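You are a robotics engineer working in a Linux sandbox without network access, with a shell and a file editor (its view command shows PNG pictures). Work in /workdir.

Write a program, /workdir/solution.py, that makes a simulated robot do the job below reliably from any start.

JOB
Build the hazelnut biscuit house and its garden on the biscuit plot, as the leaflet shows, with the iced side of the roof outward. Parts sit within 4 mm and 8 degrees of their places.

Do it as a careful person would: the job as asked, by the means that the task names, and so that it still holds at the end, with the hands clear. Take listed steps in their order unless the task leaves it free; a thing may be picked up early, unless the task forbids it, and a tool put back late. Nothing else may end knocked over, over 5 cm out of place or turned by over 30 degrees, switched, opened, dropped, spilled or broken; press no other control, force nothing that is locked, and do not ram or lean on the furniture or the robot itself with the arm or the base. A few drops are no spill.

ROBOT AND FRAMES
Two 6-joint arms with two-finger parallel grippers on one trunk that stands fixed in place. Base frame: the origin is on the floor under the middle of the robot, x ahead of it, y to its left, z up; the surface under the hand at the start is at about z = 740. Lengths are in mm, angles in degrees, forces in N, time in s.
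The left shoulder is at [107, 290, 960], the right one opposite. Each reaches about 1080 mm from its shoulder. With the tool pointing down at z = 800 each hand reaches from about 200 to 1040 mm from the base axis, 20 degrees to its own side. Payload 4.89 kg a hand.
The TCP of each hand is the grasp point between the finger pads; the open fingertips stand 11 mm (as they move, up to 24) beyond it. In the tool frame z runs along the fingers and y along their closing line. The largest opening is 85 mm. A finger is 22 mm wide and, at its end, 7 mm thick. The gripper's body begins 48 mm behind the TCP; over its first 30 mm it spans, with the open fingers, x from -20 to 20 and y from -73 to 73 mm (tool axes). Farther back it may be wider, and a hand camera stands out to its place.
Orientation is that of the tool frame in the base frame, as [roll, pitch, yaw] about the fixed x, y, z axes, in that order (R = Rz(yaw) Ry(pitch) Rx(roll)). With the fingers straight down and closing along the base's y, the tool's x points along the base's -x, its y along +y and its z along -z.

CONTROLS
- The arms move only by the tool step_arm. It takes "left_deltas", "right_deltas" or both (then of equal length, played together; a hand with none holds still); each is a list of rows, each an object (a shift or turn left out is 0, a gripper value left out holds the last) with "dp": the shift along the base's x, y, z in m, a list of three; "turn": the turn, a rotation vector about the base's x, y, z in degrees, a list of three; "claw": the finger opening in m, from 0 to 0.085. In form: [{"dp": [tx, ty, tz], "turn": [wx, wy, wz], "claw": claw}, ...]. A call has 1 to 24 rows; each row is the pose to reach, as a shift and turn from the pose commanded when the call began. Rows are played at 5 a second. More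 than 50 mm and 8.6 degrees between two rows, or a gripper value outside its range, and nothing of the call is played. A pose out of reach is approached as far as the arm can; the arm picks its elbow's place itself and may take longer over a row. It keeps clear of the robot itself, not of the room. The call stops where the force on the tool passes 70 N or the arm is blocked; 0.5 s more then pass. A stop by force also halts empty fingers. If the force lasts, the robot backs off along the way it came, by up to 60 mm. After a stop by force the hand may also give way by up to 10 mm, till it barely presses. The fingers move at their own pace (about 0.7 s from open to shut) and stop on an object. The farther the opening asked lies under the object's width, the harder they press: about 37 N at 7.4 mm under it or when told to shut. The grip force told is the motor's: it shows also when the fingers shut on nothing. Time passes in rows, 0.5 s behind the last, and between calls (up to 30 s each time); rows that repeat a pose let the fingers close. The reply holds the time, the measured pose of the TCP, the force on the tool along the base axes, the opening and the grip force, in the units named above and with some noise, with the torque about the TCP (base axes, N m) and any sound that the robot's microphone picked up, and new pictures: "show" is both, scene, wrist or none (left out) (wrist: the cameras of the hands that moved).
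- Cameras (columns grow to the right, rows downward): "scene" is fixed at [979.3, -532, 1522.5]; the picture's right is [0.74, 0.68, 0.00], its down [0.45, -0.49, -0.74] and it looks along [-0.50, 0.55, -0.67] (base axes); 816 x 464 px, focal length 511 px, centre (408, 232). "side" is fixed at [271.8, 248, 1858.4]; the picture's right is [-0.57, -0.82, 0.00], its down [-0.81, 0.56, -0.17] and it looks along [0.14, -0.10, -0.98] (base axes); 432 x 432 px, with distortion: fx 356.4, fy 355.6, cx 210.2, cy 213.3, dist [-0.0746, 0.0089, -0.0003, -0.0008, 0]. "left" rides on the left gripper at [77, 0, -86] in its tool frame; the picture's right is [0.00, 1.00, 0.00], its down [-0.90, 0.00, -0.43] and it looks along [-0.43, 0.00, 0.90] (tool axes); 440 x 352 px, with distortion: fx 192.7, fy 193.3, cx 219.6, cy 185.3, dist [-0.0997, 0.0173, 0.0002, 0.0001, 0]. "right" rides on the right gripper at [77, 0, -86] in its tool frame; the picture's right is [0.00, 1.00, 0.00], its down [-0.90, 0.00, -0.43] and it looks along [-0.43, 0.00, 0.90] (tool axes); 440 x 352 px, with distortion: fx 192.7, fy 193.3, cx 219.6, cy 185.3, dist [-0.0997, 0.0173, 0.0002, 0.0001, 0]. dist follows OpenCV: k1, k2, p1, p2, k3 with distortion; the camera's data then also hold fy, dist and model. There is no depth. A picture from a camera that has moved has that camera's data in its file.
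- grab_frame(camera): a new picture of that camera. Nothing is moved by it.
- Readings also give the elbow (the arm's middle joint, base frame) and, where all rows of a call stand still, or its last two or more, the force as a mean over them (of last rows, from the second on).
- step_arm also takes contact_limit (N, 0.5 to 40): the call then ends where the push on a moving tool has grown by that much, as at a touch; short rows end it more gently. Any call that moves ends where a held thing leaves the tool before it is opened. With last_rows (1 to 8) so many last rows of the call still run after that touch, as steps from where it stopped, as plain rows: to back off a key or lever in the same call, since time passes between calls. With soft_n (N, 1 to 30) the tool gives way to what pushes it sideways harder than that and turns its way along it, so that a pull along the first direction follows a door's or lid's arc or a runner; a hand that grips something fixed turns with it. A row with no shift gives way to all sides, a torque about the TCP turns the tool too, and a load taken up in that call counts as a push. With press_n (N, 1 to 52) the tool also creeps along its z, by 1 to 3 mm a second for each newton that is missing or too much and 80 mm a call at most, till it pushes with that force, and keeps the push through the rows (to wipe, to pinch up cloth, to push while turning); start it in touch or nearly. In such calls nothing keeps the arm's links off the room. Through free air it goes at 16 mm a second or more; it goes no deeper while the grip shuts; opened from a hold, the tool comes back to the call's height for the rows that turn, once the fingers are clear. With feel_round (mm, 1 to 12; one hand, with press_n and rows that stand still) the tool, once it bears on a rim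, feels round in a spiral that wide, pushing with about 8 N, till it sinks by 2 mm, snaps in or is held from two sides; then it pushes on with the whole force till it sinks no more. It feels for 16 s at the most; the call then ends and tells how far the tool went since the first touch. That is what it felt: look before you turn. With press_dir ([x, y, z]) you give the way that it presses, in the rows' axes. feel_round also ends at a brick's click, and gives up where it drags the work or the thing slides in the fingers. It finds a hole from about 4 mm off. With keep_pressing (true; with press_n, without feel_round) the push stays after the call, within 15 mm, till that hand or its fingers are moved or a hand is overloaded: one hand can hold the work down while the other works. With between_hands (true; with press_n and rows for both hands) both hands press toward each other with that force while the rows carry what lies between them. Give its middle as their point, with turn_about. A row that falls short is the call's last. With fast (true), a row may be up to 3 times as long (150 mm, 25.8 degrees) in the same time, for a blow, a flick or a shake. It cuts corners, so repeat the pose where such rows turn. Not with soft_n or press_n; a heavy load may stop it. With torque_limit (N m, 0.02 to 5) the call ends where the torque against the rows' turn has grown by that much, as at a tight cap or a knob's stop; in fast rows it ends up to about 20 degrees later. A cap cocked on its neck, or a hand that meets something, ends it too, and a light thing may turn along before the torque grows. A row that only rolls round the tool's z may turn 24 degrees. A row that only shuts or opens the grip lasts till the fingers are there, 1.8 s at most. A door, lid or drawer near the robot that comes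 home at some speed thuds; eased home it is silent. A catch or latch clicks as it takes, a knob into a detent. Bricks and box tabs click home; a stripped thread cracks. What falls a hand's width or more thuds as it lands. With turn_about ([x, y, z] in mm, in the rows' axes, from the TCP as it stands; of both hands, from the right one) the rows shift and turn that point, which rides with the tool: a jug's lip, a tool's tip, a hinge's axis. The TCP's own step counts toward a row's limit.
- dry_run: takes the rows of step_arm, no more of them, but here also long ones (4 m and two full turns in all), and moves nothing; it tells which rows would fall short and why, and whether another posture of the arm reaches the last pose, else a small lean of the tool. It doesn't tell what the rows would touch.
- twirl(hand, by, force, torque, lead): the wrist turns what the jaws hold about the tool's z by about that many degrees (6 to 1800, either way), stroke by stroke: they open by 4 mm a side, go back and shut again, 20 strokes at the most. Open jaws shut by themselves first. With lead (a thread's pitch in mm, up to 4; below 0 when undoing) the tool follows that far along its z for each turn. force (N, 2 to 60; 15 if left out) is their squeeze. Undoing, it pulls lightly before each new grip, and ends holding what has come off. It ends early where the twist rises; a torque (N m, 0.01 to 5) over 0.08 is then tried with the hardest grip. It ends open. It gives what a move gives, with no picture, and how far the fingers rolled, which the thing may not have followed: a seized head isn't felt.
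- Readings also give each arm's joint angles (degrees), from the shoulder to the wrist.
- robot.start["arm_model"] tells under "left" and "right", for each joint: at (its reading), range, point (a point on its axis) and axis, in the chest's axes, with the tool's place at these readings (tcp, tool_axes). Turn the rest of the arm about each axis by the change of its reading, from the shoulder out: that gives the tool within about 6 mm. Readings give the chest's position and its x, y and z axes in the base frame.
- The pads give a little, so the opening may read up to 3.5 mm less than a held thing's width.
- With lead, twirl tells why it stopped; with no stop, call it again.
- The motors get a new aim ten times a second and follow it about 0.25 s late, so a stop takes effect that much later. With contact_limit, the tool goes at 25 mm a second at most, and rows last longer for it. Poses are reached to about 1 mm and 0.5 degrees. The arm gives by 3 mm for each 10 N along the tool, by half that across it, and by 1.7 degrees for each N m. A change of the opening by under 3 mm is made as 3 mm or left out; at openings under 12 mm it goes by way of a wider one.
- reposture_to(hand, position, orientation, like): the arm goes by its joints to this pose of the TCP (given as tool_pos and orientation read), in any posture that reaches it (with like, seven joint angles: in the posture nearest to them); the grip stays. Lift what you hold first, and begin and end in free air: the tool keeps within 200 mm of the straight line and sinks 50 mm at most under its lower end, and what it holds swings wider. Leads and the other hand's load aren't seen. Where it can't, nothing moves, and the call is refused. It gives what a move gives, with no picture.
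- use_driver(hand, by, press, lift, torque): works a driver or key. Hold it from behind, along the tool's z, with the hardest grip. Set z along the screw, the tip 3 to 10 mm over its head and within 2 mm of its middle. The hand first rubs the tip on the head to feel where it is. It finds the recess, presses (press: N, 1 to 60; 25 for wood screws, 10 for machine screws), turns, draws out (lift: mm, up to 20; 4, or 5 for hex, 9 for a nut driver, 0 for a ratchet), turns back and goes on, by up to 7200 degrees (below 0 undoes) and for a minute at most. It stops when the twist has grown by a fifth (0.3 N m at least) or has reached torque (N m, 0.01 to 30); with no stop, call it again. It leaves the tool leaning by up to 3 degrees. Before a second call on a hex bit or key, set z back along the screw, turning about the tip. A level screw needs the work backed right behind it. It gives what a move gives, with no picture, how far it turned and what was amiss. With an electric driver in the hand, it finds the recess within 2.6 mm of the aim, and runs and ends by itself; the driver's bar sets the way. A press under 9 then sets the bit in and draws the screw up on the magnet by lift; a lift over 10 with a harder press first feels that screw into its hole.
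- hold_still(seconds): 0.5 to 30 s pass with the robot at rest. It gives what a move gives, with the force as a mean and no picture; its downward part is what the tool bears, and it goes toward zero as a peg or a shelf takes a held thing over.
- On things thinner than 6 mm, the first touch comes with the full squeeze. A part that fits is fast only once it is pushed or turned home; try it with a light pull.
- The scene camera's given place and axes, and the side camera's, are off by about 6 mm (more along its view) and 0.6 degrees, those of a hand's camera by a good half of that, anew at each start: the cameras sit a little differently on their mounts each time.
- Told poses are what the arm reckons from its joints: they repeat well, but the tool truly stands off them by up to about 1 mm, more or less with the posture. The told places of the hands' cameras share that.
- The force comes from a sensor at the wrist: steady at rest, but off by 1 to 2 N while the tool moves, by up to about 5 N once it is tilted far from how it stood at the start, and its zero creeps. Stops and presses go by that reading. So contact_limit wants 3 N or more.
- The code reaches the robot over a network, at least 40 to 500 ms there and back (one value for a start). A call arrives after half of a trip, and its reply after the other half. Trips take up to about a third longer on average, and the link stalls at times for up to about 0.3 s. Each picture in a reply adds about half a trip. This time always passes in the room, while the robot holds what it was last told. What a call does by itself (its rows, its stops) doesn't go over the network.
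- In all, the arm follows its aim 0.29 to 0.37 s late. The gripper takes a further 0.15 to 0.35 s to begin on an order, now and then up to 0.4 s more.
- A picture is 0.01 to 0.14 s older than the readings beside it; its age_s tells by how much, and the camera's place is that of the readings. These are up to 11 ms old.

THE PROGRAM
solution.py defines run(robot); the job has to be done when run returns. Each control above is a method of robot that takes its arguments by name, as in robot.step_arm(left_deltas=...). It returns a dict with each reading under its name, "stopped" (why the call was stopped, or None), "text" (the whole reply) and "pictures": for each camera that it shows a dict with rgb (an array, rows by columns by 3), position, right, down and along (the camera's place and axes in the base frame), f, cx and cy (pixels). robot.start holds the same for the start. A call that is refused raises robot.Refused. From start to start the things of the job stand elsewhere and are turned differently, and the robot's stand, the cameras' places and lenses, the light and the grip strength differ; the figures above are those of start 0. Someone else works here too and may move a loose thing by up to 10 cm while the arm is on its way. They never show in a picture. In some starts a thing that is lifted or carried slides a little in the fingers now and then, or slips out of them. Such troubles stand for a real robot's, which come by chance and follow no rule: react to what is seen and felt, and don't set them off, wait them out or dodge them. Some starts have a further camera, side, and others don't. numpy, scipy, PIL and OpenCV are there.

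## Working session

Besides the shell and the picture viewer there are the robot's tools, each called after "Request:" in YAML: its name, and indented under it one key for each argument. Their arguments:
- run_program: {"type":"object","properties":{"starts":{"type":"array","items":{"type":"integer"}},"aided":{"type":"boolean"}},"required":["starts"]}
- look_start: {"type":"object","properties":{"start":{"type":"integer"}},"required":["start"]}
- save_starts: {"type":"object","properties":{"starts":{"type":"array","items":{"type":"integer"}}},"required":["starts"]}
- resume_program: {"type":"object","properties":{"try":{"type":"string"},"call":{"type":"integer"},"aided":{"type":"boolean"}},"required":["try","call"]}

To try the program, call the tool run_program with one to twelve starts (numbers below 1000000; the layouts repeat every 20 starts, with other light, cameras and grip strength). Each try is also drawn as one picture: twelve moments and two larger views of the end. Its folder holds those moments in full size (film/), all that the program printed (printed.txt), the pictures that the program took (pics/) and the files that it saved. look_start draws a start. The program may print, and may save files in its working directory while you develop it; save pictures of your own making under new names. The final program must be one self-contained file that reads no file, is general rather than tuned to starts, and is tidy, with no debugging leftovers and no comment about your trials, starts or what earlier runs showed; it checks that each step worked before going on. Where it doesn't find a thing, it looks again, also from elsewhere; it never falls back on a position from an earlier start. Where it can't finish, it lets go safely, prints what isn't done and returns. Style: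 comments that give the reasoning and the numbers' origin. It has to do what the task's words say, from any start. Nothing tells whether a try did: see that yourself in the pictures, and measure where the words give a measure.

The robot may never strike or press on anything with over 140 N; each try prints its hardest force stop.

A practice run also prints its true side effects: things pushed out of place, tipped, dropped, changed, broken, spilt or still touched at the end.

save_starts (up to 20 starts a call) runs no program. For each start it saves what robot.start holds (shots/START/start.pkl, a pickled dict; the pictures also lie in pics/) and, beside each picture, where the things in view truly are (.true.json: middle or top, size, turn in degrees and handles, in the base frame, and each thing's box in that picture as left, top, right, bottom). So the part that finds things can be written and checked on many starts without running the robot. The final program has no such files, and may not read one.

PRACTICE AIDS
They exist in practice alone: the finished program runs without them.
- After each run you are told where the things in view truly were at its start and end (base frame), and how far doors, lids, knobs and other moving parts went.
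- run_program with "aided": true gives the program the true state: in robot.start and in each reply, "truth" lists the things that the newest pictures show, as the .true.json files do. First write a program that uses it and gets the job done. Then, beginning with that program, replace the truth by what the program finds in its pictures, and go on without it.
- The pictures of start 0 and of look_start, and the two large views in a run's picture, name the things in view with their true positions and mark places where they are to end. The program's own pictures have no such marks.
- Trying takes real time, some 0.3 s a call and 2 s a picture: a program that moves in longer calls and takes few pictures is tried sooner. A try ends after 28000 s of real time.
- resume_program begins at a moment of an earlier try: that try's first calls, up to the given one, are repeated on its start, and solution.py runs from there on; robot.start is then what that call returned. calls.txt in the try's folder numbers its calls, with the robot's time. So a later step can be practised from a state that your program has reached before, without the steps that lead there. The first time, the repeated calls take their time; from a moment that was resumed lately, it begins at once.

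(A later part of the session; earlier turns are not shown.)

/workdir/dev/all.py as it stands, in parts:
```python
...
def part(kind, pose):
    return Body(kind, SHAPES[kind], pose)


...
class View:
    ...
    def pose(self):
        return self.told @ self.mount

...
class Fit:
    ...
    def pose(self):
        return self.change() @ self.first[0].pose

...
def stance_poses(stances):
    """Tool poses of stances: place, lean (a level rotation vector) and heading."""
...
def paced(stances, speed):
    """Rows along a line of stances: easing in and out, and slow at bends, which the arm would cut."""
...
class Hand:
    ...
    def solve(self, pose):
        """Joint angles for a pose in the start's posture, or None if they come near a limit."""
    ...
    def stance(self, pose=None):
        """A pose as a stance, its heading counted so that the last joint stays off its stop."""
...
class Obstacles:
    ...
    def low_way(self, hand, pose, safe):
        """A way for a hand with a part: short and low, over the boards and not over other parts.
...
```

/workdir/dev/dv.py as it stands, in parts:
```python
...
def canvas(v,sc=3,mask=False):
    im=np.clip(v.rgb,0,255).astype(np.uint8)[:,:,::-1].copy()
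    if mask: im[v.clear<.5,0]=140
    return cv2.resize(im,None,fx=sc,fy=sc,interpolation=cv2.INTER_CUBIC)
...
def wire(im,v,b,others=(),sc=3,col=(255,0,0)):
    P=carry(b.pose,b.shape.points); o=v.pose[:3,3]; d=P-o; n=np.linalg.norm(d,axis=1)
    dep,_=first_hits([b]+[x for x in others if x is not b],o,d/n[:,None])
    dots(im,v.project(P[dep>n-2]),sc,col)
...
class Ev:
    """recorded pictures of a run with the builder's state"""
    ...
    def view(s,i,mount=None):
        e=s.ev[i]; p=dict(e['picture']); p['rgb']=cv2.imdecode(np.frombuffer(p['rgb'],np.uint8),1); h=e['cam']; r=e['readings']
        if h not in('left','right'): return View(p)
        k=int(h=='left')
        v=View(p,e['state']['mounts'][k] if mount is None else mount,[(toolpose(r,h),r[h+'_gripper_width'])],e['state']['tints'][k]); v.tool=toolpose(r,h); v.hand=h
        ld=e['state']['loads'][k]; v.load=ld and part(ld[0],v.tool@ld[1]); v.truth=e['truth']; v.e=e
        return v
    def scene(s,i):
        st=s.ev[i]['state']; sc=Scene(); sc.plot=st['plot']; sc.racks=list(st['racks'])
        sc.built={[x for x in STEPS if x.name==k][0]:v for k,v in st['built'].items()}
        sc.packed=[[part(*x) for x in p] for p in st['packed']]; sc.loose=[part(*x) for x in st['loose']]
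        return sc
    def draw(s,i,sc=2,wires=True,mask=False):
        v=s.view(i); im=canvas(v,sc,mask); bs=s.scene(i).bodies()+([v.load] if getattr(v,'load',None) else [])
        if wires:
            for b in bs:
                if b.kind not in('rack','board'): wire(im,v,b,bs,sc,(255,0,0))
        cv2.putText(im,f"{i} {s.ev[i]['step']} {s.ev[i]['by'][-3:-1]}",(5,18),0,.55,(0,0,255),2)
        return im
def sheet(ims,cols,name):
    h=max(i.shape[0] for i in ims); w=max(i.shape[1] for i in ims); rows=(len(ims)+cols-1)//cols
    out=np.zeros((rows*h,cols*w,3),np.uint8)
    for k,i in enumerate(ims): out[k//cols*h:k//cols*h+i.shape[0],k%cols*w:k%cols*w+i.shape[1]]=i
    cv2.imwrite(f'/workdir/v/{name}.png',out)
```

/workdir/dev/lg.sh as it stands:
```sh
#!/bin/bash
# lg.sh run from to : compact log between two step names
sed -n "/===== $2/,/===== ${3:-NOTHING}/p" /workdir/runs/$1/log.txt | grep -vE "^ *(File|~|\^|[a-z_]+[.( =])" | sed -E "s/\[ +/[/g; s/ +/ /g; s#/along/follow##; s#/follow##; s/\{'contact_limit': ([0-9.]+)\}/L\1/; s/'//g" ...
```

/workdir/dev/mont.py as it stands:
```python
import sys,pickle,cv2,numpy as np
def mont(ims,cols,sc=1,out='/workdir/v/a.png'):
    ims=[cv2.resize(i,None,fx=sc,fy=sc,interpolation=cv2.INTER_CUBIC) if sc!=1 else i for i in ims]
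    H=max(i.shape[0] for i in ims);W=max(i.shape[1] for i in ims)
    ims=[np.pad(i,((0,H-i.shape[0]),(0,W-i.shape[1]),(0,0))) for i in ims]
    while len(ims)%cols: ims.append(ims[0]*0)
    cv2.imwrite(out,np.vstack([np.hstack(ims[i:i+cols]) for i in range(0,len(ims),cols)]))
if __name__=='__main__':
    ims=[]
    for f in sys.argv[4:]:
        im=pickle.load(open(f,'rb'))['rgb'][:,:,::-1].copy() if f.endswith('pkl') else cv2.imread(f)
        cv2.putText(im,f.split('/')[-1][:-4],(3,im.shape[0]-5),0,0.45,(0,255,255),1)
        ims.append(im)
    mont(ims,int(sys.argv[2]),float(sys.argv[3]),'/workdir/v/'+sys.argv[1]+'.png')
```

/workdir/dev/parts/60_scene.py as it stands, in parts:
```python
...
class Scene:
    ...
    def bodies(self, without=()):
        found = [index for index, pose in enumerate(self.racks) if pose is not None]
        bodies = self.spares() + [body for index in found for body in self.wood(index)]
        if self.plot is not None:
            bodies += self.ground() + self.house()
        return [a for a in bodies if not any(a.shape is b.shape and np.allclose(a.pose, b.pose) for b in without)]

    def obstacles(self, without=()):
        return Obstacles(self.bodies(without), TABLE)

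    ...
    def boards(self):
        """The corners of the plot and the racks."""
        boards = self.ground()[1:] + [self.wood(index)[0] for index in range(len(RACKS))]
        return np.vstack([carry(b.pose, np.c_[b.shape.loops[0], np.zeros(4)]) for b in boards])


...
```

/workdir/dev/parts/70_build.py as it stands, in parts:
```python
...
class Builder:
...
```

View /workdir/runs/011_start0/film.png

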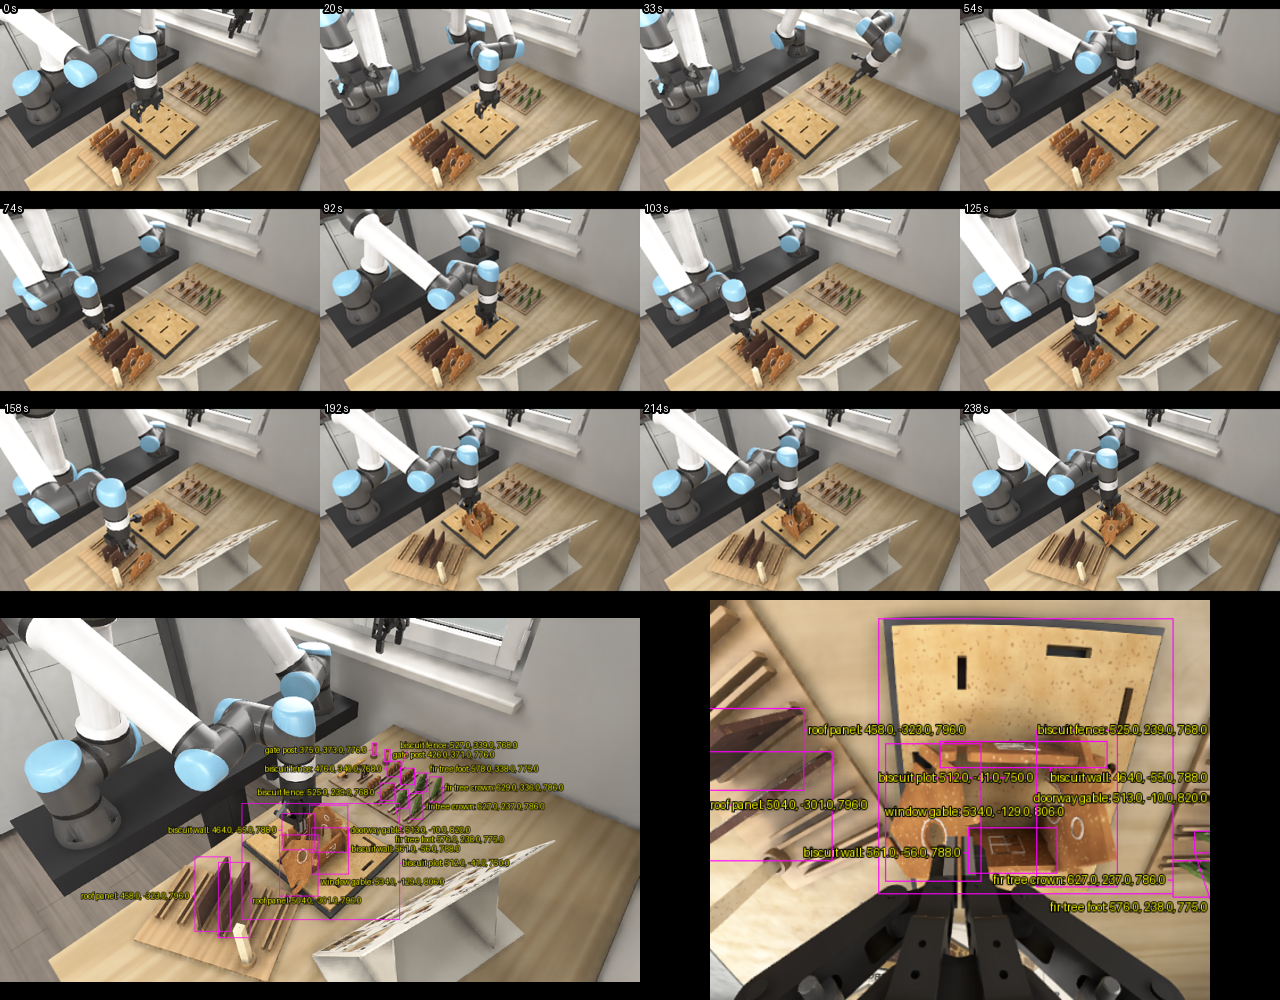

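```bash
cd /workdir/dev; cat >> dv.py <<'E'
def put(h,pose,w):
    j=np.zeros(7); j[h.real]=h.solve(pose)
    h.readings.update({h.side+'_tool_pos':pose[:3,3],h.side+'_orientation':Rotation.from_matrix(pose[:3,:3]).as_euler('xyz',degrees=True),h.side+'_gripper_width':w,h.side+'_joint angles':j})
class Fake:
    def __init__(s,start): s.start=start
def builder(E,i):
    b=Builder(Fake(E.start)); b.scene=E.scene(i); b.hands[0].readings.update(E.ev[i]['readings']); st=E.ev[i]['state']
    for h,m,t,l in zip(b.hands,st['mounts'],st['tints'],st['loads']): h.mount=m; h.tint=t; h.load=l and part(*l)
    return b
E
cat > t9.py <<'E'
from dv import *
E=Ev('011_start0'); b=builder(E,33); h=b.hands[0]; goal=h.pose
put(h,stance_poses([636.7,-282.6,852.7,0,0,-86])[0],6)
way=b.scene.obstacles().low_way(h,goal,b.scene.boards())
for p in paced(way,120): print(h.stance(p).round(1))
sheet([E.draw(32),E.draw(33)],2,'a')
E
python3 t9.py; ./lg.sh 011_start3 "door" | grep -v picture | cut -c1-170 | tail -n +1 | head -90
```

```text
[ 636.7 -282.6  867.8    0.    -0.   -86. ]
[ 634.  -278.8  876.3    0.     0.   -84.2]
[ 623.  -263.   876.3    0.     0.   -76.8]
[ 611.3 -246.3  876.2    0.     0.   -69. ]
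[ 599.8 -229.8  876.7    0.1    0.   -61.3]
[ 588.3 -213.4  880.2    0.1    0.   -53.6]
[ 576.7 -196.7  880.2    0.1    0.   -45.8]
[ 565.1 -180.1  882.1    0.1    0.1  -38. ]
[ 556.5 -167.7  900.1    0.1    0.1  -32.2]
[ 547.8 -155.3  918.1    0.1    0.1  -26.4]
[ 539.2 -142.9  936.2    0.2    0.1  -20.6]
[ 529.3 -128.8  945.2    0.2    0.1  -14. ]
[ 517.6 -112.1  945.2    0.2    0.1   -6.2]
[ 510.  -101.2  945.7    0.2    0.1   -1.1]
 148.5 ===== doorway gable
 148.5 #69 r travel 13 dp [69.42 -244.93 33.5 ] -> [621.6 -410.1 912.7] [180. -0.3 97.4] F [0.1 0.2 0. ] w 20.7 0.0 
 153.7 #71 r travel 5 dp [-89.05 -11.25 -0.2 ] -> [532.9 -421. 912.4] [-179.9 0.2 97.4] F [0.8 0.3 -0.1] w 20.7 0.0 
 156.4 fit [build, pick] doorway gable 1 step [-0.93 0.28 -0.46 -0.11 0.04 0.05] sup 0.41 seen 120
 156.4 #73 r travel 5 dp [40.19 41. -12.36] -> [573.3 -380. 899.6] [-179.9 0.2 97.4] F [0. -0.3 0.4] w 20.7 0.1 
 159.1 #74 r pick/feel 12 dp [-0.31 0.02 -47.56] L5 -> [573. -379.9 852. ] [179.9 -0.2 97.4] F [0.4 -0.3 0.7] w 20.7 0.2 
 162.5 #75 r pick/fingers 2 dp [0. 0. 0.] -> [573. -379.9 852.1] [179.9 -0.2 97.4] F [0.6 -0.4 0.3] w 6.8 19.9 
 164.6 #76 r bring 19 dp [-87.72 317.65 93.45] -> [485.1 -61.9 945.6] [-179.9 0. 82.3] F [0.4 -0.7 -0.9] w 6.8 19.8 
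 169.7 fit [run, build] plot 1 step [0.18 -0.78 0.62 0.02 -0.01 -0.01] sup 0.95 seen 266
 169.7 fit [run, build] doorway gable 1 step [-0.01 0.41 -1.89 0.01 -0.02 -0.04] sup 0.68 seen 39
 169.7 #78 r straight 3 dp [-1.06 -0.33 -14.33] -> [483.7 -62.8 931.3] [-179.9 -0.4 82.7] F [0.2 0. -0.4] w 6.8 19.5 
 172.2 #79 r insert/feel 24 dp [0.19 0.31 -37.65] L4 -> [483.8 -62.8 894.1] [-179.9 -0.4 82.7] F [0.6 -0.1 0.3] w 6.8 19.4 
 178.0 #80 r insert/feel 20 dp [0.24 0.57 -31.83] L4 -> [484.3 -62.5 863.7] [179.8 0.1 82.3] F [0.3 0.1 1.7] w 6.8 18.7 stopped in row 20 (right hand): the force on the t
 183.6 #81 r let_go/fingers 2 dp [0. 0. 0.] -> [484.2 -62.6 863.7] [179.8 0.1 82.3] F [0.2 -0.5 0.1] w 14.3 0.0 
 185.5 #82 r straight 8 dp [-0.17 0.12 53.84] -> [483.9 -62.2 917.4] [179.8 0.1 82.3] F [0. -0.3 -0.6] w 14.3 0.1 
 188.2 #83 r travel 5 dp [-49.08 -28.82 6.2 ] -> [435. -90.9 923.8] [179.8 0.1 82.3] F [0.3 0.5 0.2] w 21.1 0.0 
 190.3 #85 r travel 5 dp [89.01 -12.18 0.12] -> [524.2 -102.7 923.8] [179.8 0.1 82.3] F [-0.5 0. 0.2] w 21.1 0.1 
 192.9 fit [run, build] doorway gable 1 step [0.85 -0.27 -0.63 -0.16 -0.41 -0.26] sup 0.63 seen 143
 192.9 ===== window gable
 192.9 #87 r travel 11 dp [58.93 -312.18 -11.3 ] -> [582.9 -415.1 912.2] [-179.7 -0.2 97.2] F [0.4 0.2 -0.4] w 21.1 0.0 
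 197.7 #89 r travel 5 dp [89.51 11.65 0.3 ] -> [672.5 -404. 912.7] [179.8 0. 97.7] F [-0.3 -0.3 0.1] w 21.1 0.1 
 200.3 fit [build, pick] window gable 1 step [-0.88 0.2 -0.51 0.54 -0.07 0.08] sup 0.72 seen 115
 200.3 #91 r travel 5 dp [-49.97 30.46 -12.71] -> [622.1 -373.3 900.4] [179.2 0.2 97.3] F [0.5 -0.1 0.5] w 21.1 0.0 
 203.1 #92 r pick/feel 13 dp [0.89 -0.25 -48.41] L5 -> [622.8 -373.4 851.5] [179.7 0. 97.3] F [0.2 -0.1 -0.3] w 21.1 0.1 
 206.7 #93 r pick/fingers 2 dp [0. 0. 0.] -> [622.7 -373.4 851.6] [179.7 0. 97.3] F [0.1 -0.1 0.5] w 6.8 14.9 
 208.6 #94 r bring 18 dp [-46.98 299.34 93.51] -> [575.9 -74. 945.4] [179.8 -0.3 82.7] F [0.4 -0.2 -0.6] w 6.8 15.4 
 213.4 fit [run, build] plot 1 step [-0.44 1.01 -0.2 0.02 -0.03 0. ] sup 0.94 seen 255
 213.4 fit [run, build] window gable 1 step [0.05 0.59 2.85 -0.07 0.09 0.05] sup 0.59 seen 40
 213.4 #96 r straight 3 dp [0.26 0.34 -10.61] -> [576.1 -74. 934.9] [179.9 0.2 82.7] F [0.4 -0.2 -0.4] w 6.8 15.2 
 215.7 #97 r insert/feel 24 dp [0.03 0.18 -37.7 ] L4 -> [576.9 -73.8 896.9] [-179.6 0.1 82.7] F [0.4 0. -0.4] w 6.8 15.0 
 221.5 #98 r insert/feel 20 dp [-0.74 0.14 -31.11] L4 -> [575.7 -73.5 866.1] [179.9 0.2 82.7] F [0.2 -0.2 0.2] w 6.8 14.9 
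 226.6 #99 r let_go/fingers 2 dp [0. 0. 0.] -> [575.7 -73.5 866.2] [179.9 0.2 82.2] F [-0.2 0. 0.6] w 14.3 0.0 
 228.5 #100 r straight 8 dp [-0.06 0.18 49.54] -> [575.5 -73.4 915.4] [179.9 0.1 82.2] F [0.1 -0.1 -0.2] w 14.3 0.0 
 231.1 #101 r travel 5 dp [-48.96 -28.88 10.74] -> [526.3 -102.3 926.5] [179.9 0.1 82.7] F [0.9 0.1 -0.4] w 21.1 0.1 
 233.2 #103 r travel 5 dp [89.51 -11.41 -0.2 ] -> [616.4 -113.5 925.5] [179.9 0.2 82.7] F [-0.2 -0.2 0.1] w 21.1 0.1 
 235.9 fit [run, build] window gable 1 step [0.44 -1.27 -0.41 0.13 -0.18 -0.62] sup 0.65 seen 138
 235.9 ===== door
 235.9 #105 r travel 15 dp [-266.4 -316.5 174.5] -> [349.6 -429.4 1100.5] [-180. 0.1 -179.7] F [0.9 0.2 -0.6] w 85.3 0.1 
 241.2 #106 l travel 17 dp [26.07 -289.19 -266.16] -> [376.6 140.8 833.4] [180. -21.9 89.6] F [0.9 0.7 1.7] w 21.8 0.0 
 245.7 #108 l travel 5 dp [89.97 -0.62 0.84] -> [466.5 140.5 834.6] [-179.9 -21.9 89.6] F [0.5 0.4 1.5] w 21.8 0.1 
 248.3 fit [build, pick] door 1 step [-1.08 2.28 -0.43 4.25 -0.05 1.39] sup 0.77 seen 41
 248.3 #110 l travel 5 dp [-45.77 41.17 -6.78] -> [420.7 181.8 827.9] [175.5 -22. 92.8] F [0.5 0.6 2.4] w 21.8 0.1 
 251.0 #111 l pick/feel 10 dp [2.47 14.65 -36.64] L5 -> [422.9 196. 791.8] [175.5 -22. 92.8] F [0.2 0.6 1.7] w 21.8 0.0 
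 254.0 #112 l pick/fingers 2 dp [0. 0. 0.] -> [422.7 196.1 791.9] [175. -21.9 93. ] F [0.7 -0.3 1.4] w 6.8 14.7 
 256.1 #113 l bring 24 dp [36.12 -234.56 28.5 ] -> [459.5 -38.6 820.2] [-179.7 -22. -7.4] F [-1.4 -0.1 0.4] w 6.8 14.7 
 262.1 #114 l bring 1 dp [-0.68 0.14 0.2 ] -> [458.5 -38.1 820.2] [-179.8 -22. -7.4] F [-0.8 -0.1 0. ] w 6.8 14.9 
 263.6 fit [run, build] plot 1 step [1.95 0.52 -0.54 -0.08 -0. -0.17] sup 0.61 seen 282
 263.6 fit [run, build] door 1 step [0. -1. -2. 0. 0. 0.] sup 0.00 seen 1
 263.6 #116 l straight 3 dp [0.72 -2.19 -13.26] -> [459.4 -40.6 806.7] [179.7 -21.9 -7.7] F [-1.6 -0.5 0.5] w 6.8 13.9 
 265.9 #117 l insert/feel 8 dp [-0.18 0.31 -12.76] L4 -> [459.1 -40.4 794.3] [179.7 -21.9 -7.7] F [-2. 0.5 1.1] w 6.8 14.4 
 268.6 #118 l let_go/fingers 2 dp [0. 0. 0.] -> [459.3 -39.9 794.3] [-179.8 -22. -7.5] F [-1.5 0. 1.3] w 14.3 0.0 
 270.4 #119 l straight 7 dp [-15.89 1.94 39.63] -> [443.1 -38.5 834. ] [-179.8 -22. -7.5] F [-0.5 0.5 0.1] w 14.3 0.0 
 272.8 #120 l travel 6 dp [-44.43 -38.82 3.13] -> [398.9 -76.9 836.9] [179.6 -22. -7.8] F [-1.1 0.1 0.9] w 21.1 0.1 
 275.1 #122 l travel 5 dp [12. 88.74 -0.2 ] -> [411.2 11.7 836.7] [179.6 -22. -7.8] F [-1.1 -0.3 0.5] w 21.1 0.1 
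 277.7 fit [run, build] door 1 step [1.07 -0.3 -0.21 0.64 0.11 0.46] sup 0.74 seen 46
 277.7 ===== left roof panel
 277.7 #124 l travel 24 dp [-53.66 366.77 230.87] -> [357.5 378. 1067.7] [179.7 2.7 157.1] F [0. -0.6 1.1] w 85.3 0.0 
 284.3 #125 l travel 5 dp [-7.5 52. 32.3] -> [349.4 429.9 1099.9] [179.5 -0.1 179.8] F [0.6 0.6 0.6] w 85.3 0.1 
 286.3 #126 r travel 15 dp [123.47 71.01 -201. ] -> [473.2 -358.9 899.1] [-179.8 0. -82.9] F [0.1 -0.3 0. ] w 20.4 0.0 
 290.5 #128 r travel 5 dp [89.14 11.93 0.4 ] -> [562.6 -346.9 899.4] [-179.9 -0.1 -82.4] F [-0.4 -0.5 0.3] w 20.4 0.0 
 293.2 fit [build, pick] roof 1 step [0.75 0.39 -1.58 0.24 0.08 -0.06] sup 0.78 seen 131
 293.2 #130 r travel 5 dp [-40.6 -39.65 -23.48] -> [521.7 -386.6 876.6] [179.6 0.1 -82.9] F [0.1 -0.1 0.3] w 20.4 0.0 
 295.9 #131 r pick/feel 10 dp [0.15 -0.02 -38.68] L5 -> [521.8 -386.4 837.4] [179.6 0.1 -82.9] F [0. 0. 0.5] w 20.4 0.1 
 299.0 #132 r pick/fingers 2 dp [0. 0. 0.] -> [521.9 -386.4 837.3] [179.6 0.1 -82.9] F [0.1 -0.2 0.3] w 5.1 38.6 
 300.9 #133 r bring 24 dp [-6.38 335.69 71.4 ] -> [515.2 -50.3 909.1] [137.9 3.8 176.7] F [-1.7 -0.6 -1.1] w 4.1 37.1 
 306.9 #134 r bring 3 dp [20.07 7.78 -12.36] -> [535.3 -43. 896.7] [134.9 0.4 172.2] F [-2.2 -0.4 -0.7] w 4.1 37.0 
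 308.6 fit [run, build] plot 1 step [-1.88 -1.92 0. -0.02 -0. 0.2 ] sup 0.87 seen 133
 308.6 fit [run, build] roof 1 step [0. -0.32 5.11 -0.03 -0.01 -0.15] sup 0.30 seen 48
 308.6 #136 r straight 3 dp [-2.91 -6.46 -9.15] -> [532.5 -49.4 886.9] [134.9 -0.1 172.7] F [-1.5 -0.2 -0.9] w 4.1 36.5 
 310.9 #137 r insert/feel 10 dp [-1.57 -11.28 -10.67] L4 -> [532.2 -55.2 883.5] [134.5 0.1 172.7] F [-1.6 -0.7 0.6] w 4.1 37.0 stopped in row 8 (right hand): the force on
 313.3 #138 r straight 3 dp [0.25 6.23 4.54] -> [531.9 -49. 886.7] [135.5 0.1 172.4] F [-1.9 -0.8 -1.3] w 4.1 37.0 
 315.0 #139 r insert/feel 10 dp [-0.9 -11.19 -9.97] L4 -> [532. -53.4 883.6] [135.4 0.2 172.3] F [-2.2 -1. 0.2] w 4.1 37.2 stopped in row 7 (right hand): the force on the
 317.2 #140 r straight 2 dp [0.32 3.45 3.45] -> [532.3 -49. 886.2] [134.9 -0.3 172.3] F [-1.5 -0.4 -1.6] w 4.1 37.0 
 318.7 #141 r insert/feel 11 dp [-1.43 -12.17 -10.46] L4 -> [531.8 -54.2 883. ] [134.7 0. 172.4] F [-2. -0.8 0.4] w 4.1 36.9 stopped in row 7 (right hand): the force on t
 320.9 #142 r straight 2 dp [0.64 3.89 5.39] -> [532.1 -49.5 888.1] [135.3 0.2 172.7] F [-2. -1.2 -1.3] w 4.1 37.3 
 322.4 #143 r insert/feel 11 dp [-1.11 -12.03 -11.02] L4 -> [531.8 -55.3 883. ] [135.1 0.2 172.7] F [-2. -0.9 -0.8] w 4.1 36.9 stopped in row 8 (right hand): the force on
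 324.9 #144 r insert/feel 6 dp [-0.81 -6.23 -5.92] L8 -> [530.7 -61.6 877.6] [135.1 0.2 172.7] F [-1.9 -0.1 -1.1] w 4.1 37.3 
 327.2 #145 r let_go/fingers 2 dp [0. 0. 0.] -> [530.6 -61.5 877.5] [135.1 0.2 172.2] F [-1.4 -0.2 -0.2] w 13.9 0.1 
 329.1 #146 r straight 7 dp [-4.21 -29.94 30.34] -> [526.6 -91.6 907.4] [135.1 0.2 172.2] F [-1.7 0.4 -0.8] w 13.9 0.0 
 331.5 #147 r travel 6 dp [29.35 -48.07 -18.94] -> [555.8 -139.4 888.5] [134.9 0.2 172.7] F [-1.5 -0.5 -0.7] w 20.7 0.0 
 333.8 #149 r travel 6 dp [8.03 62.99 63.49] -> [564.1 -76.7 952.2] [135. 0.2 172.7] F [-2.3 -0.8 -0.8] w 20.7 0.1 
 336.7 fit [run, build] roof 1 step [-0.6 -1.98 -1.05 -3.3 0.26 -0.23] sup 0.40 seen 159
 336.7 ===== right roof panel
 336.7 #151 r travel 18 dp [-43.46 -346.17 -38.7 ] -> [520.3 -422.9 913.6] [180. -0.2 97.4] F [0. 0.5 0. ] w 20.7 0.0 
 342.1 #153 r travel 5 dp [-88.93 -11.4 -0.1 ] -> [431.9 -433.9 913.9] [180. -0.2 97.5] F [1. 0.1 0. ] w 20.7 0.0 
 344.8 fit [build, pick] roof 1 step [-0.53 -0.48 -1.79 -0.49 0.04 0.03] sup 0.77 seen 129
 344.8 #155 r travel 5 dp [39.51 39.53 -38.2 ] -> [470.9 -394.2 875.5] [179.5 0.3 97.1] F [0.5 -0.2 0.4] w 20.7 0.0 
 347.5 #156 r pick/feel 6 dp [0.72 -0.16 -23.79] L5 -> [471.7 -394.4 851.7] [179.6 0.2 97.1] F [0.6 -0.4 0.4] w 20.7 0.1 
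 349.8 #157 r pick/fingers 2 dp [0. 0. 0.] -> [471.6 -394.5 851.8] [179.4 -0.2 97.1] F [-0.5 -0.1 0.6] w 6.5 17.4 
 351.7 #158 r bring 18 dp [54.89 300.39 62.86] -> [526.9 -94. 913.9] [-145.6 -0.2 172.8] F [0.9 0. -1.2] w 6.5 17.3 
```

View /workdir/v/a.png

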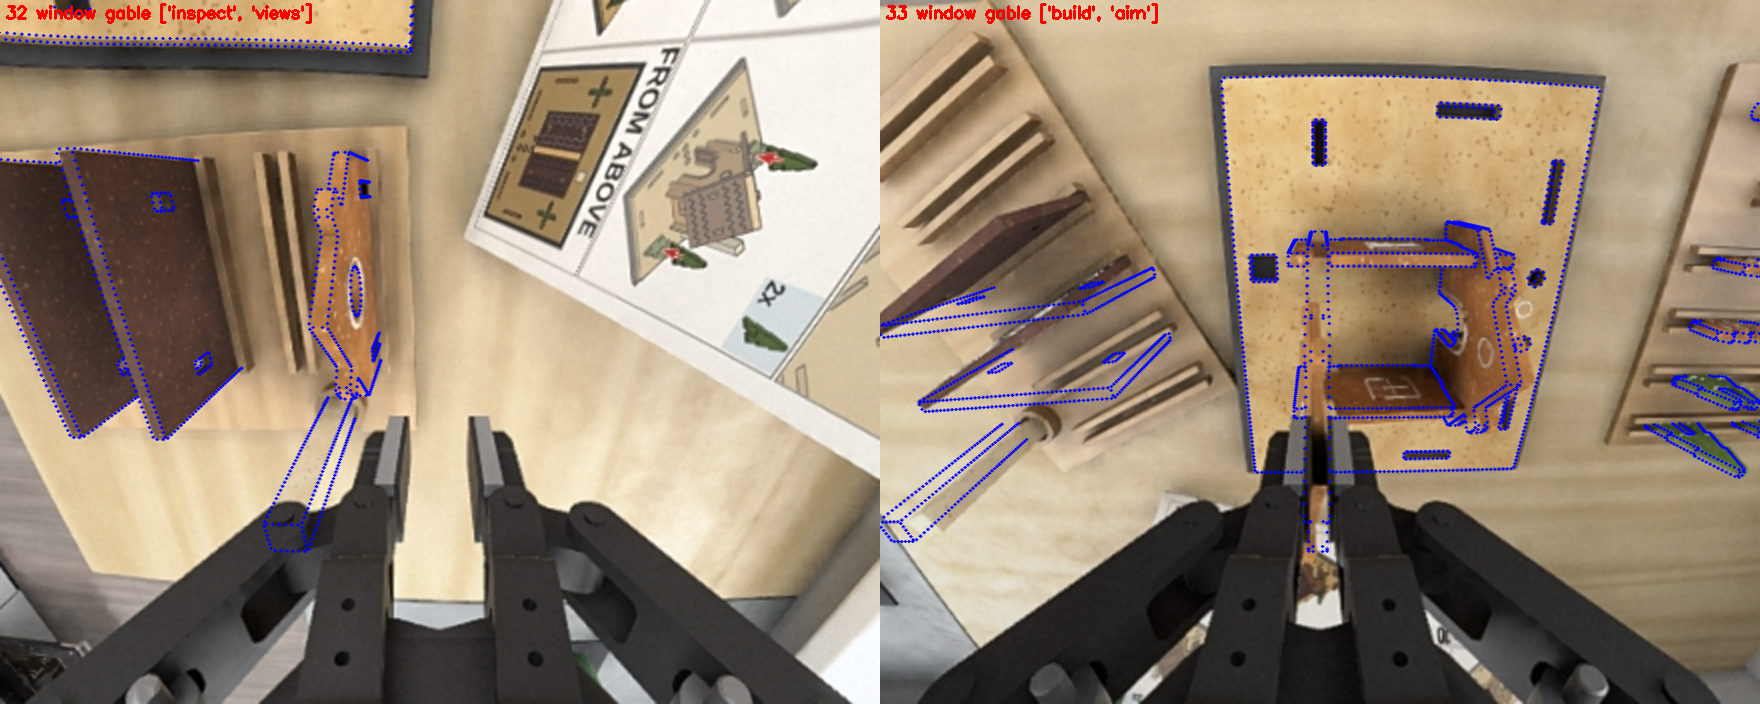

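```bash
cd /workdir/dev; cat > t9.py <<'E'
from dv import *
E=Ev('011_start0'); ims=[]
for i,crop in ((32,(100,50,230,230)),(31,(180,50,310,230)),(14,(110,0,330,130)),(6,(110,0,330,130))):
    v=E.view(i); sc=E.scene(min(i+2,32)); im=canvas(v,5); bs=sc.bodies()
    for b in bs:
        if b.kind=='rack': wire(im,v,b,bs,5,(255,0,0))
    ims.append(im[crop[1]*5:crop[3]*5,crop[0]*5:crop[2]*5])
sheet([np.hstack(ims[:2]),ims[2]],1,'a')
E
python3 t9.py
```

```text
(no output)
```

View /workdir/v/a.png

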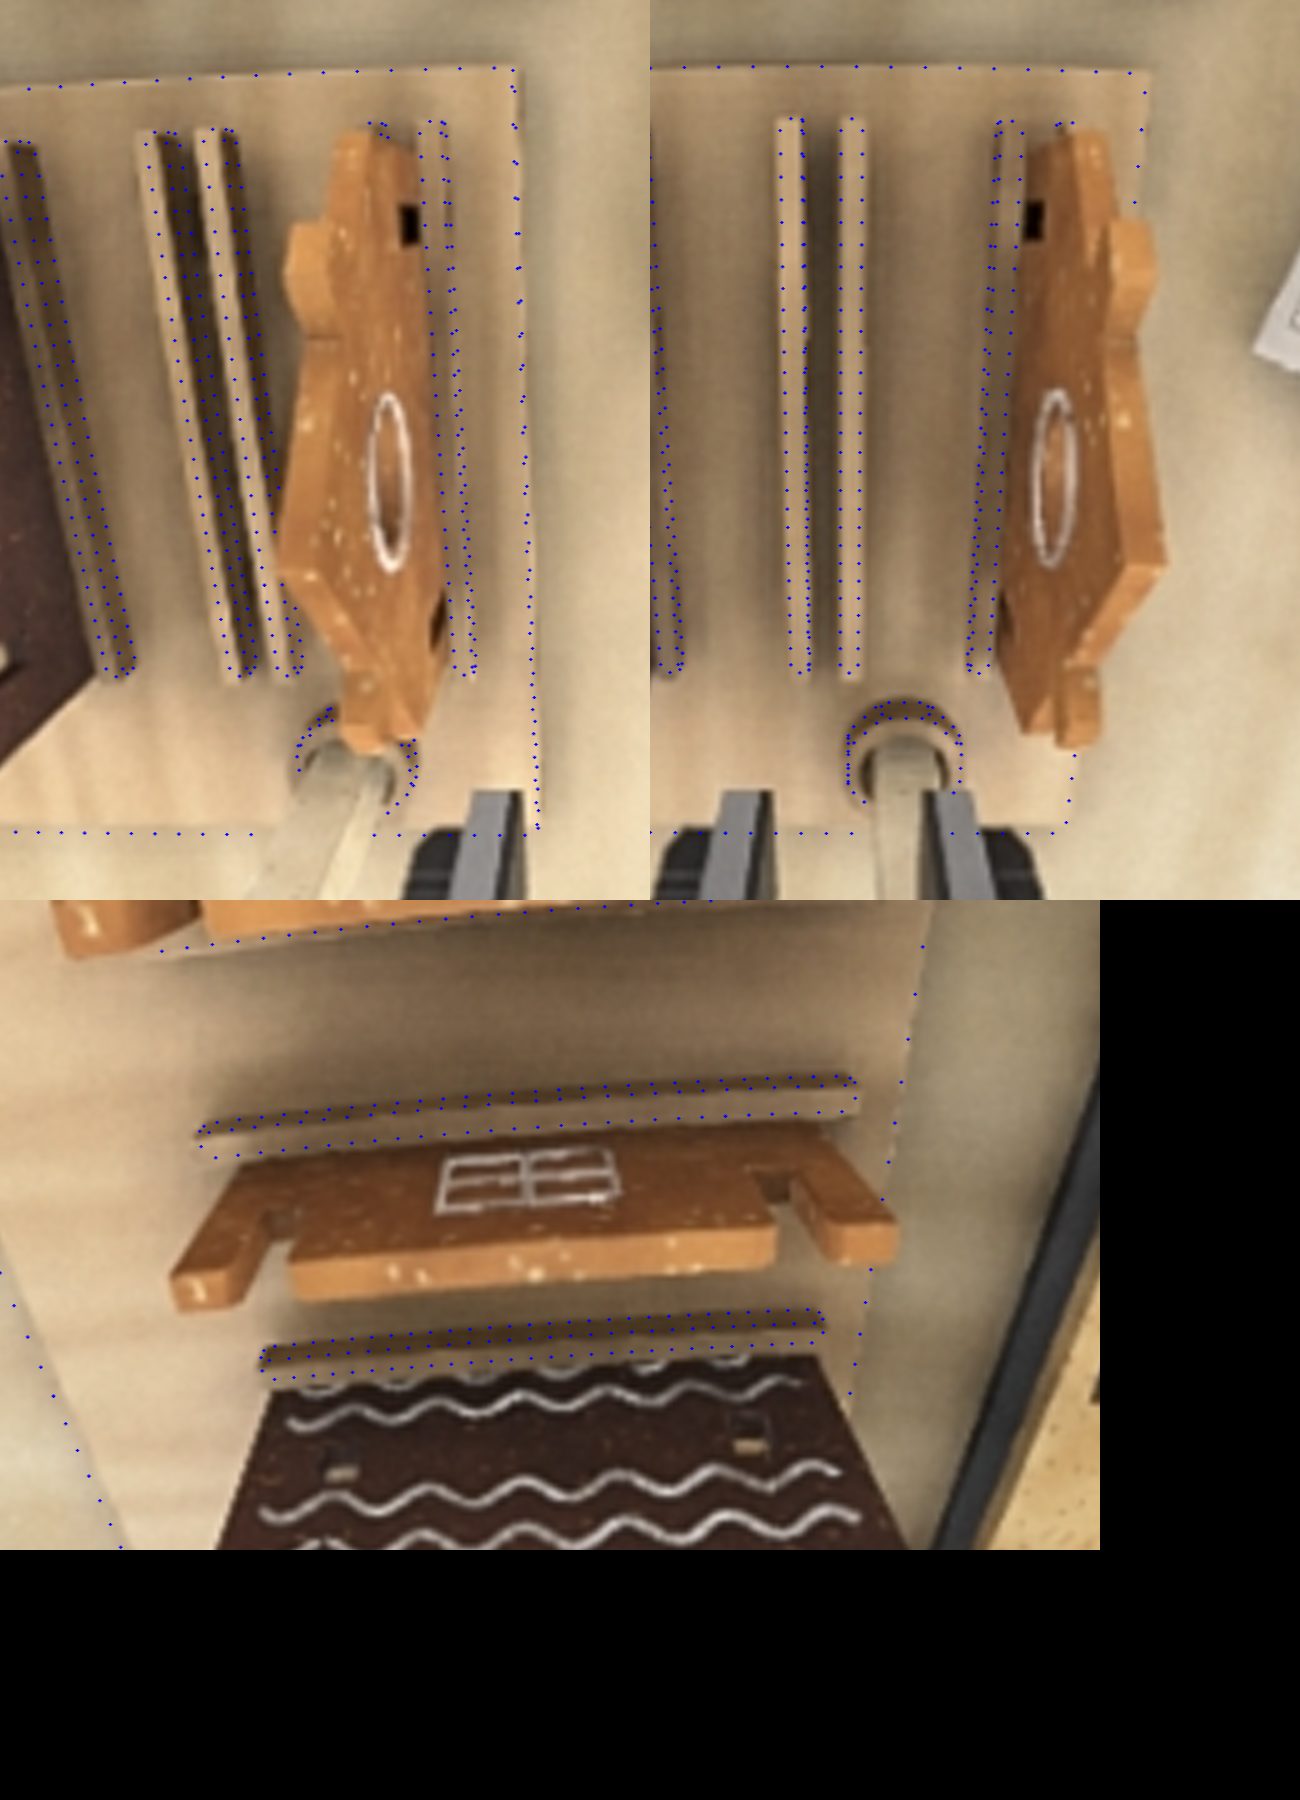

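```bash
cd /workdir/dev; W=150 ./lg.sh 011_start3 "right roof" | grep -v picture | tail -n +9 | head -22;  W=150 ./lg.sh 011_start9 "left roof" | head -22; python3 - <<'E'
from dv import *
A=Ev('011_start3'); B=Ev('011_start9')
ia=[i for i,e in enumerate(A.ev) if 'roof' in (e['step'] or '')]; ib=[i for i,e in enumerate(B.ev) if 'roof' in (e['step'] or '')]
print(ia,ib)
sheet([A.draw(ia[2]),A.draw(ia[4]),A.draw(ia[7]),B.draw(ib[2])],2,'a')
E
```

```text
 356.5 fit [run, build] plot 1 step [-0.02 1.41 0.27 -0. -0. 0.1 ] sup 0.75 seen 169
 356.5 fit [run, build] roof 1 step [-0.13 0.85 12.79 -0.06 -0.15 0.28] sup 0.83 seen 51
 356.5 #160 r straight 4 dp [3. 15.38 2.86] -> [530.2 -78.7 917.5] [-145.1 -0.3 172.7] F [0.7 0.5 -0.5] w 6.5 17.7 
 359.0 #161 r insert/feel 7 dp [0.6 7.09 -7.81] L4 -> [530.4 -74.3 912. ] [-145. -0.6 172.7] F [0.8 -0.3 0.6] w 6.5 17.4 stopped in row 7 (right hand)
 361.4 #162 r straight 2 dp [-0.43 -3.75 4.36] -> [529.2 -78.4 916.7] [-146. -0.4 172.6] F [0.9 1. -0.8] w 6.5 17.3 
 362.9 #163 r insert/feel 7 dp [1.67 7.37 -7.41] L4 -> [530.7 -74.5 912.2] [-144.9 -0.6 172.6] F [0.8 -0.3 0.3] w 6.5 17.5 stopped in row 7 (right han
 365.1 #164 r straight 2 dp [-0.87 -4.69 4.96] -> [529.5 -78.7 917.2] [-146. -0.4 173.1] F [1. 1.2 -0.6] w 6.5 17.2 
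 366.5 #165 r insert/feel 7 dp [1.23 6.52 -7.12] L4 -> [530.6 -74.6 912.2] [-145. -0.5 172.6] F [0.3 -0.7 0.6] w 6.5 17.7 stopped in row 7 (right hand
 369.0 #166 r straight 2 dp [0.5 -4.15 4.58] -> [530.9 -78.6 917.3] [-146. -0.3 173.1] F [0.7 1. -0.6] w 6.5 17.2 
 370.4 #167 r insert/feel 7 dp [1.09 6.86 -7.59] L4 -> [531.8 -74.7 913.1] [-145.3 -0.4 172.6] F [0.3 -0.4 0.1] w 6.5 17.5 stopped in row 7 (right han
 372.8 #168 r straight 2 dp [-3.09 -3.79 3.64] -> [528.4 -78.5 916. ] [-145.5 -0.4 172.6] F [0.9 1.2 -0.8] w 6.5 16.9 
 374.3 #169 r insert/feel 6 dp [1.21 7.02 -6.34] L4 -> [529.1 -74.4 912.3] [-145. -0.4 172.6] F [0.9 -0.1 0.3] w 6.5 16.9 stopped in row 6 (right hand
 376.6 #170 r straight 2 dp [0.94 -3.08 3.66] -> [529.9 -77.4 916.5] [-146.2 -0.8 172.9] F [1.2 1.2 -0.9] w 6.5 17.3 
 378.0 #171 r insert/feel 7 dp [1.04 6.94 -7.61] L4 -> [530.2 -74.3 912.8] [-145.2 -0.7 172.8] F [1.2 -0.2 -0.1] w 6.5 17.0 stopped in row 6 (right ha
 380.2 #172 r straight 2 dp [-0.44 -5.46 4.75] -> [529.6 -79.8 918.2] [-145.7 -0.2 172.8] F [1. 0.9 -0.4] w 6.5 17.7 
 381.6 #173 r insert/feel 7 dp [1.06 7.05 -7.72] L4 -> [530.8 -75.2 912.9] [-145.3 -0.3 172.8] F [0.9 0.3 -0.3] w 6.5 17.3 stopped in row 7 (right han
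 384.0 #174 r straight 2 dp [0.39 -2.81 3.37] -> [531.1 -77.8 916.1] [-145.5 -0.8 172.7] F [0.9 1.6 -0.5] w 6.5 17.1 
 385.5 #175 r insert/feel 7 dp [0.98 6.8 -6.9 ] L4 -> [531.4 -74.2 913.3] [-145.3 -0.7 172.7] F [0.6 0. 0.2] w 6.5 17.1 stopped in row 6 (right hand):
 387.7 #176 r straight 2 dp [-2.78 -5.03 3.95] -> [528.7 -79.1 917. ] [-145.8 -0.1 172.7] F [1.2 1.4 -0.9] w 6.5 16.8 
 389.2 #177 r insert/feel 7 dp [0.82 6.89 -6.83] L4 -> [529.5 -75. 911.8] [-144.9 -0.2 172.7] F [0.5 0. 0. ] w 6.5 17.1 stopped in row 7 (right hand):
 391.6 #178 r straight 2 dp [-0.7 -2.76 4.42] -> [528.5 -77.6 916.5] [-146.1 -0.6 172.7] F [1. 0.8 -0.8] w 6.5 17.2 
 393.1 #179 r insert/feel 7 dp [1.2 6.86 -7.35] L4 -> [529.3 -73.9 913. ] [-145.3 -0.6 172.7] F [0.8 -0.3 1. ] w 6.5 17.3 stopped in row 6 (right hand
 227.1 ===== left roof panel
 227.1 #123 l travel 24 dp [-31.07 395.88 239.63] -> [353. 391.9 1076.6] [179.7 1.8 164. ] F [-0.5 0.3 -0.3] w 85.2 0.0 
 232.9 #124 l travel 4 dp [-3. 38.1 23.4] -> [350.4 430. 1100.4] [179.7 0. 179.8] F [-0.3 0.1 -0.2] w 85.2 0.1 
 234.3 #125 r travel 15 dp [126.97 76.82 -201. ] -> [476.1 -353.1 899.8] [-179.8 0.2 -88.8] F [-0.1 0. 0.1] w 20.8 0.0 
 238.0 #126 picture 41 right pick/inspect/views/view
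 238.0 #127 r travel 5 dp [90.46 1.36 -0.3 ] -> [566.5 -351.5 899.2] [-180. -0.4 -88.8] F [-0.2 0.1 -0.1] w 20.8 0.1 
 239.8 #128 picture 42 right pick/inspect/views/view
 239.8 fit [build, pick] roof 1 step [0.21 0.52 -1.2 0.19 -0.04 -0.04] sup 0.83 seen 132
 239.8 #129 r travel 5 dp [-44.5 -35.95 -22.9 ] -> [522.1 -387.9 876.1] [179.6 0.2 -88.8] F [0. -0.5 0.1] w 20.8 0.0 
 241.7 #130 r pick/feel 10 dp [-0.23 0.48 -37.8 ] L5 -> [522. -388.1 838.7] [179.9 0.2 -89.2] F [0.5 -0.6 0.4] w 20.8 0.0 
 244.3 #131 r pick/fingers 2 dp [0. 0. 0.] -> [522. -388.1 838.7] [179.9 0.2 -89.2] F [0.3 -0.5 0.2] w 6.8 13.2 
 245.8 #132 r bring 24 dp [-9.11 345.97 58.76] -> [513.3 -41.1 897.3] [135. 0. 179.6] F [0.6 -0.4 -0.1] w 6.8 13.5 
 251.5 #133 r bring 1 dp [-0.41 -1.03 0.16] -> [513.3 -42.2 897.1] [135. 0. 179.6] F [0.8 -0.2 -0.5] w 6.8 13.3 
 252.3 #134 picture 43 right run/build/aim/view
 252.3 fit [run, build] plot 1 step [0.8 -0.46 0.09 -0.02 -0. -0.01] sup 0.86 seen 125
 252.3 fit [run, build] roof 1 step [-0.29 0.11 9.89 -0.09 -0.32 0.06] sup 0.72 seen 46
 252.3 #135 r straight 4 dp [-1.18 -16.98 -1.82] -> [511.5 -59. 895.4] [135. 0. -179.9] F [1.1 0.1 -1. ] w 6.8 14.0 
 253.9 #136 r insert/feel 11 dp [0.57 -11.49 -11.43] L4 -> [512.2 -62.2 893.7] [134.8 0. -179.9] F [1. 1.7 1.2] w 6.8 14.2 stopped in row 5 (right han
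 255.5 #137 r straight 2 dp [-0.08 3.52 2.07] -> [511.3 -58.7 895.4] [135.4 -0.1 -179.9] F [0.5 -0.2 -0.7] w 6.8 13.5 
 256.6 #138 r insert/feel 10 dp [0.77 -11.3 -10.94] L4 -> [512.1 -61. 892.8] [134.9 -0.1 180. ] F [1.2 1.2 1.5] w 6.8 14.1 stopped in row 5 (right han
 258.3 #139 r straight 2 dp [0.02 1.32 1.99] -> [511.3 -59.9 894.6] [135.5 -0.2 179.5] F [1. -0.1 -0.3] w 6.8 13.8 
 259.4 #140 r insert/feel 10 dp [0.77 -11.09 -11.13] L4 -> [512.1 -61.9 893.2] [135.1 0. 179.6] F [1.1 1.7 1.4] w 6.8 13.9 stopped in row 4 (right han
[41, 42, 43, 44, 45, 46, 47, 48] [41, 42, 43]
```

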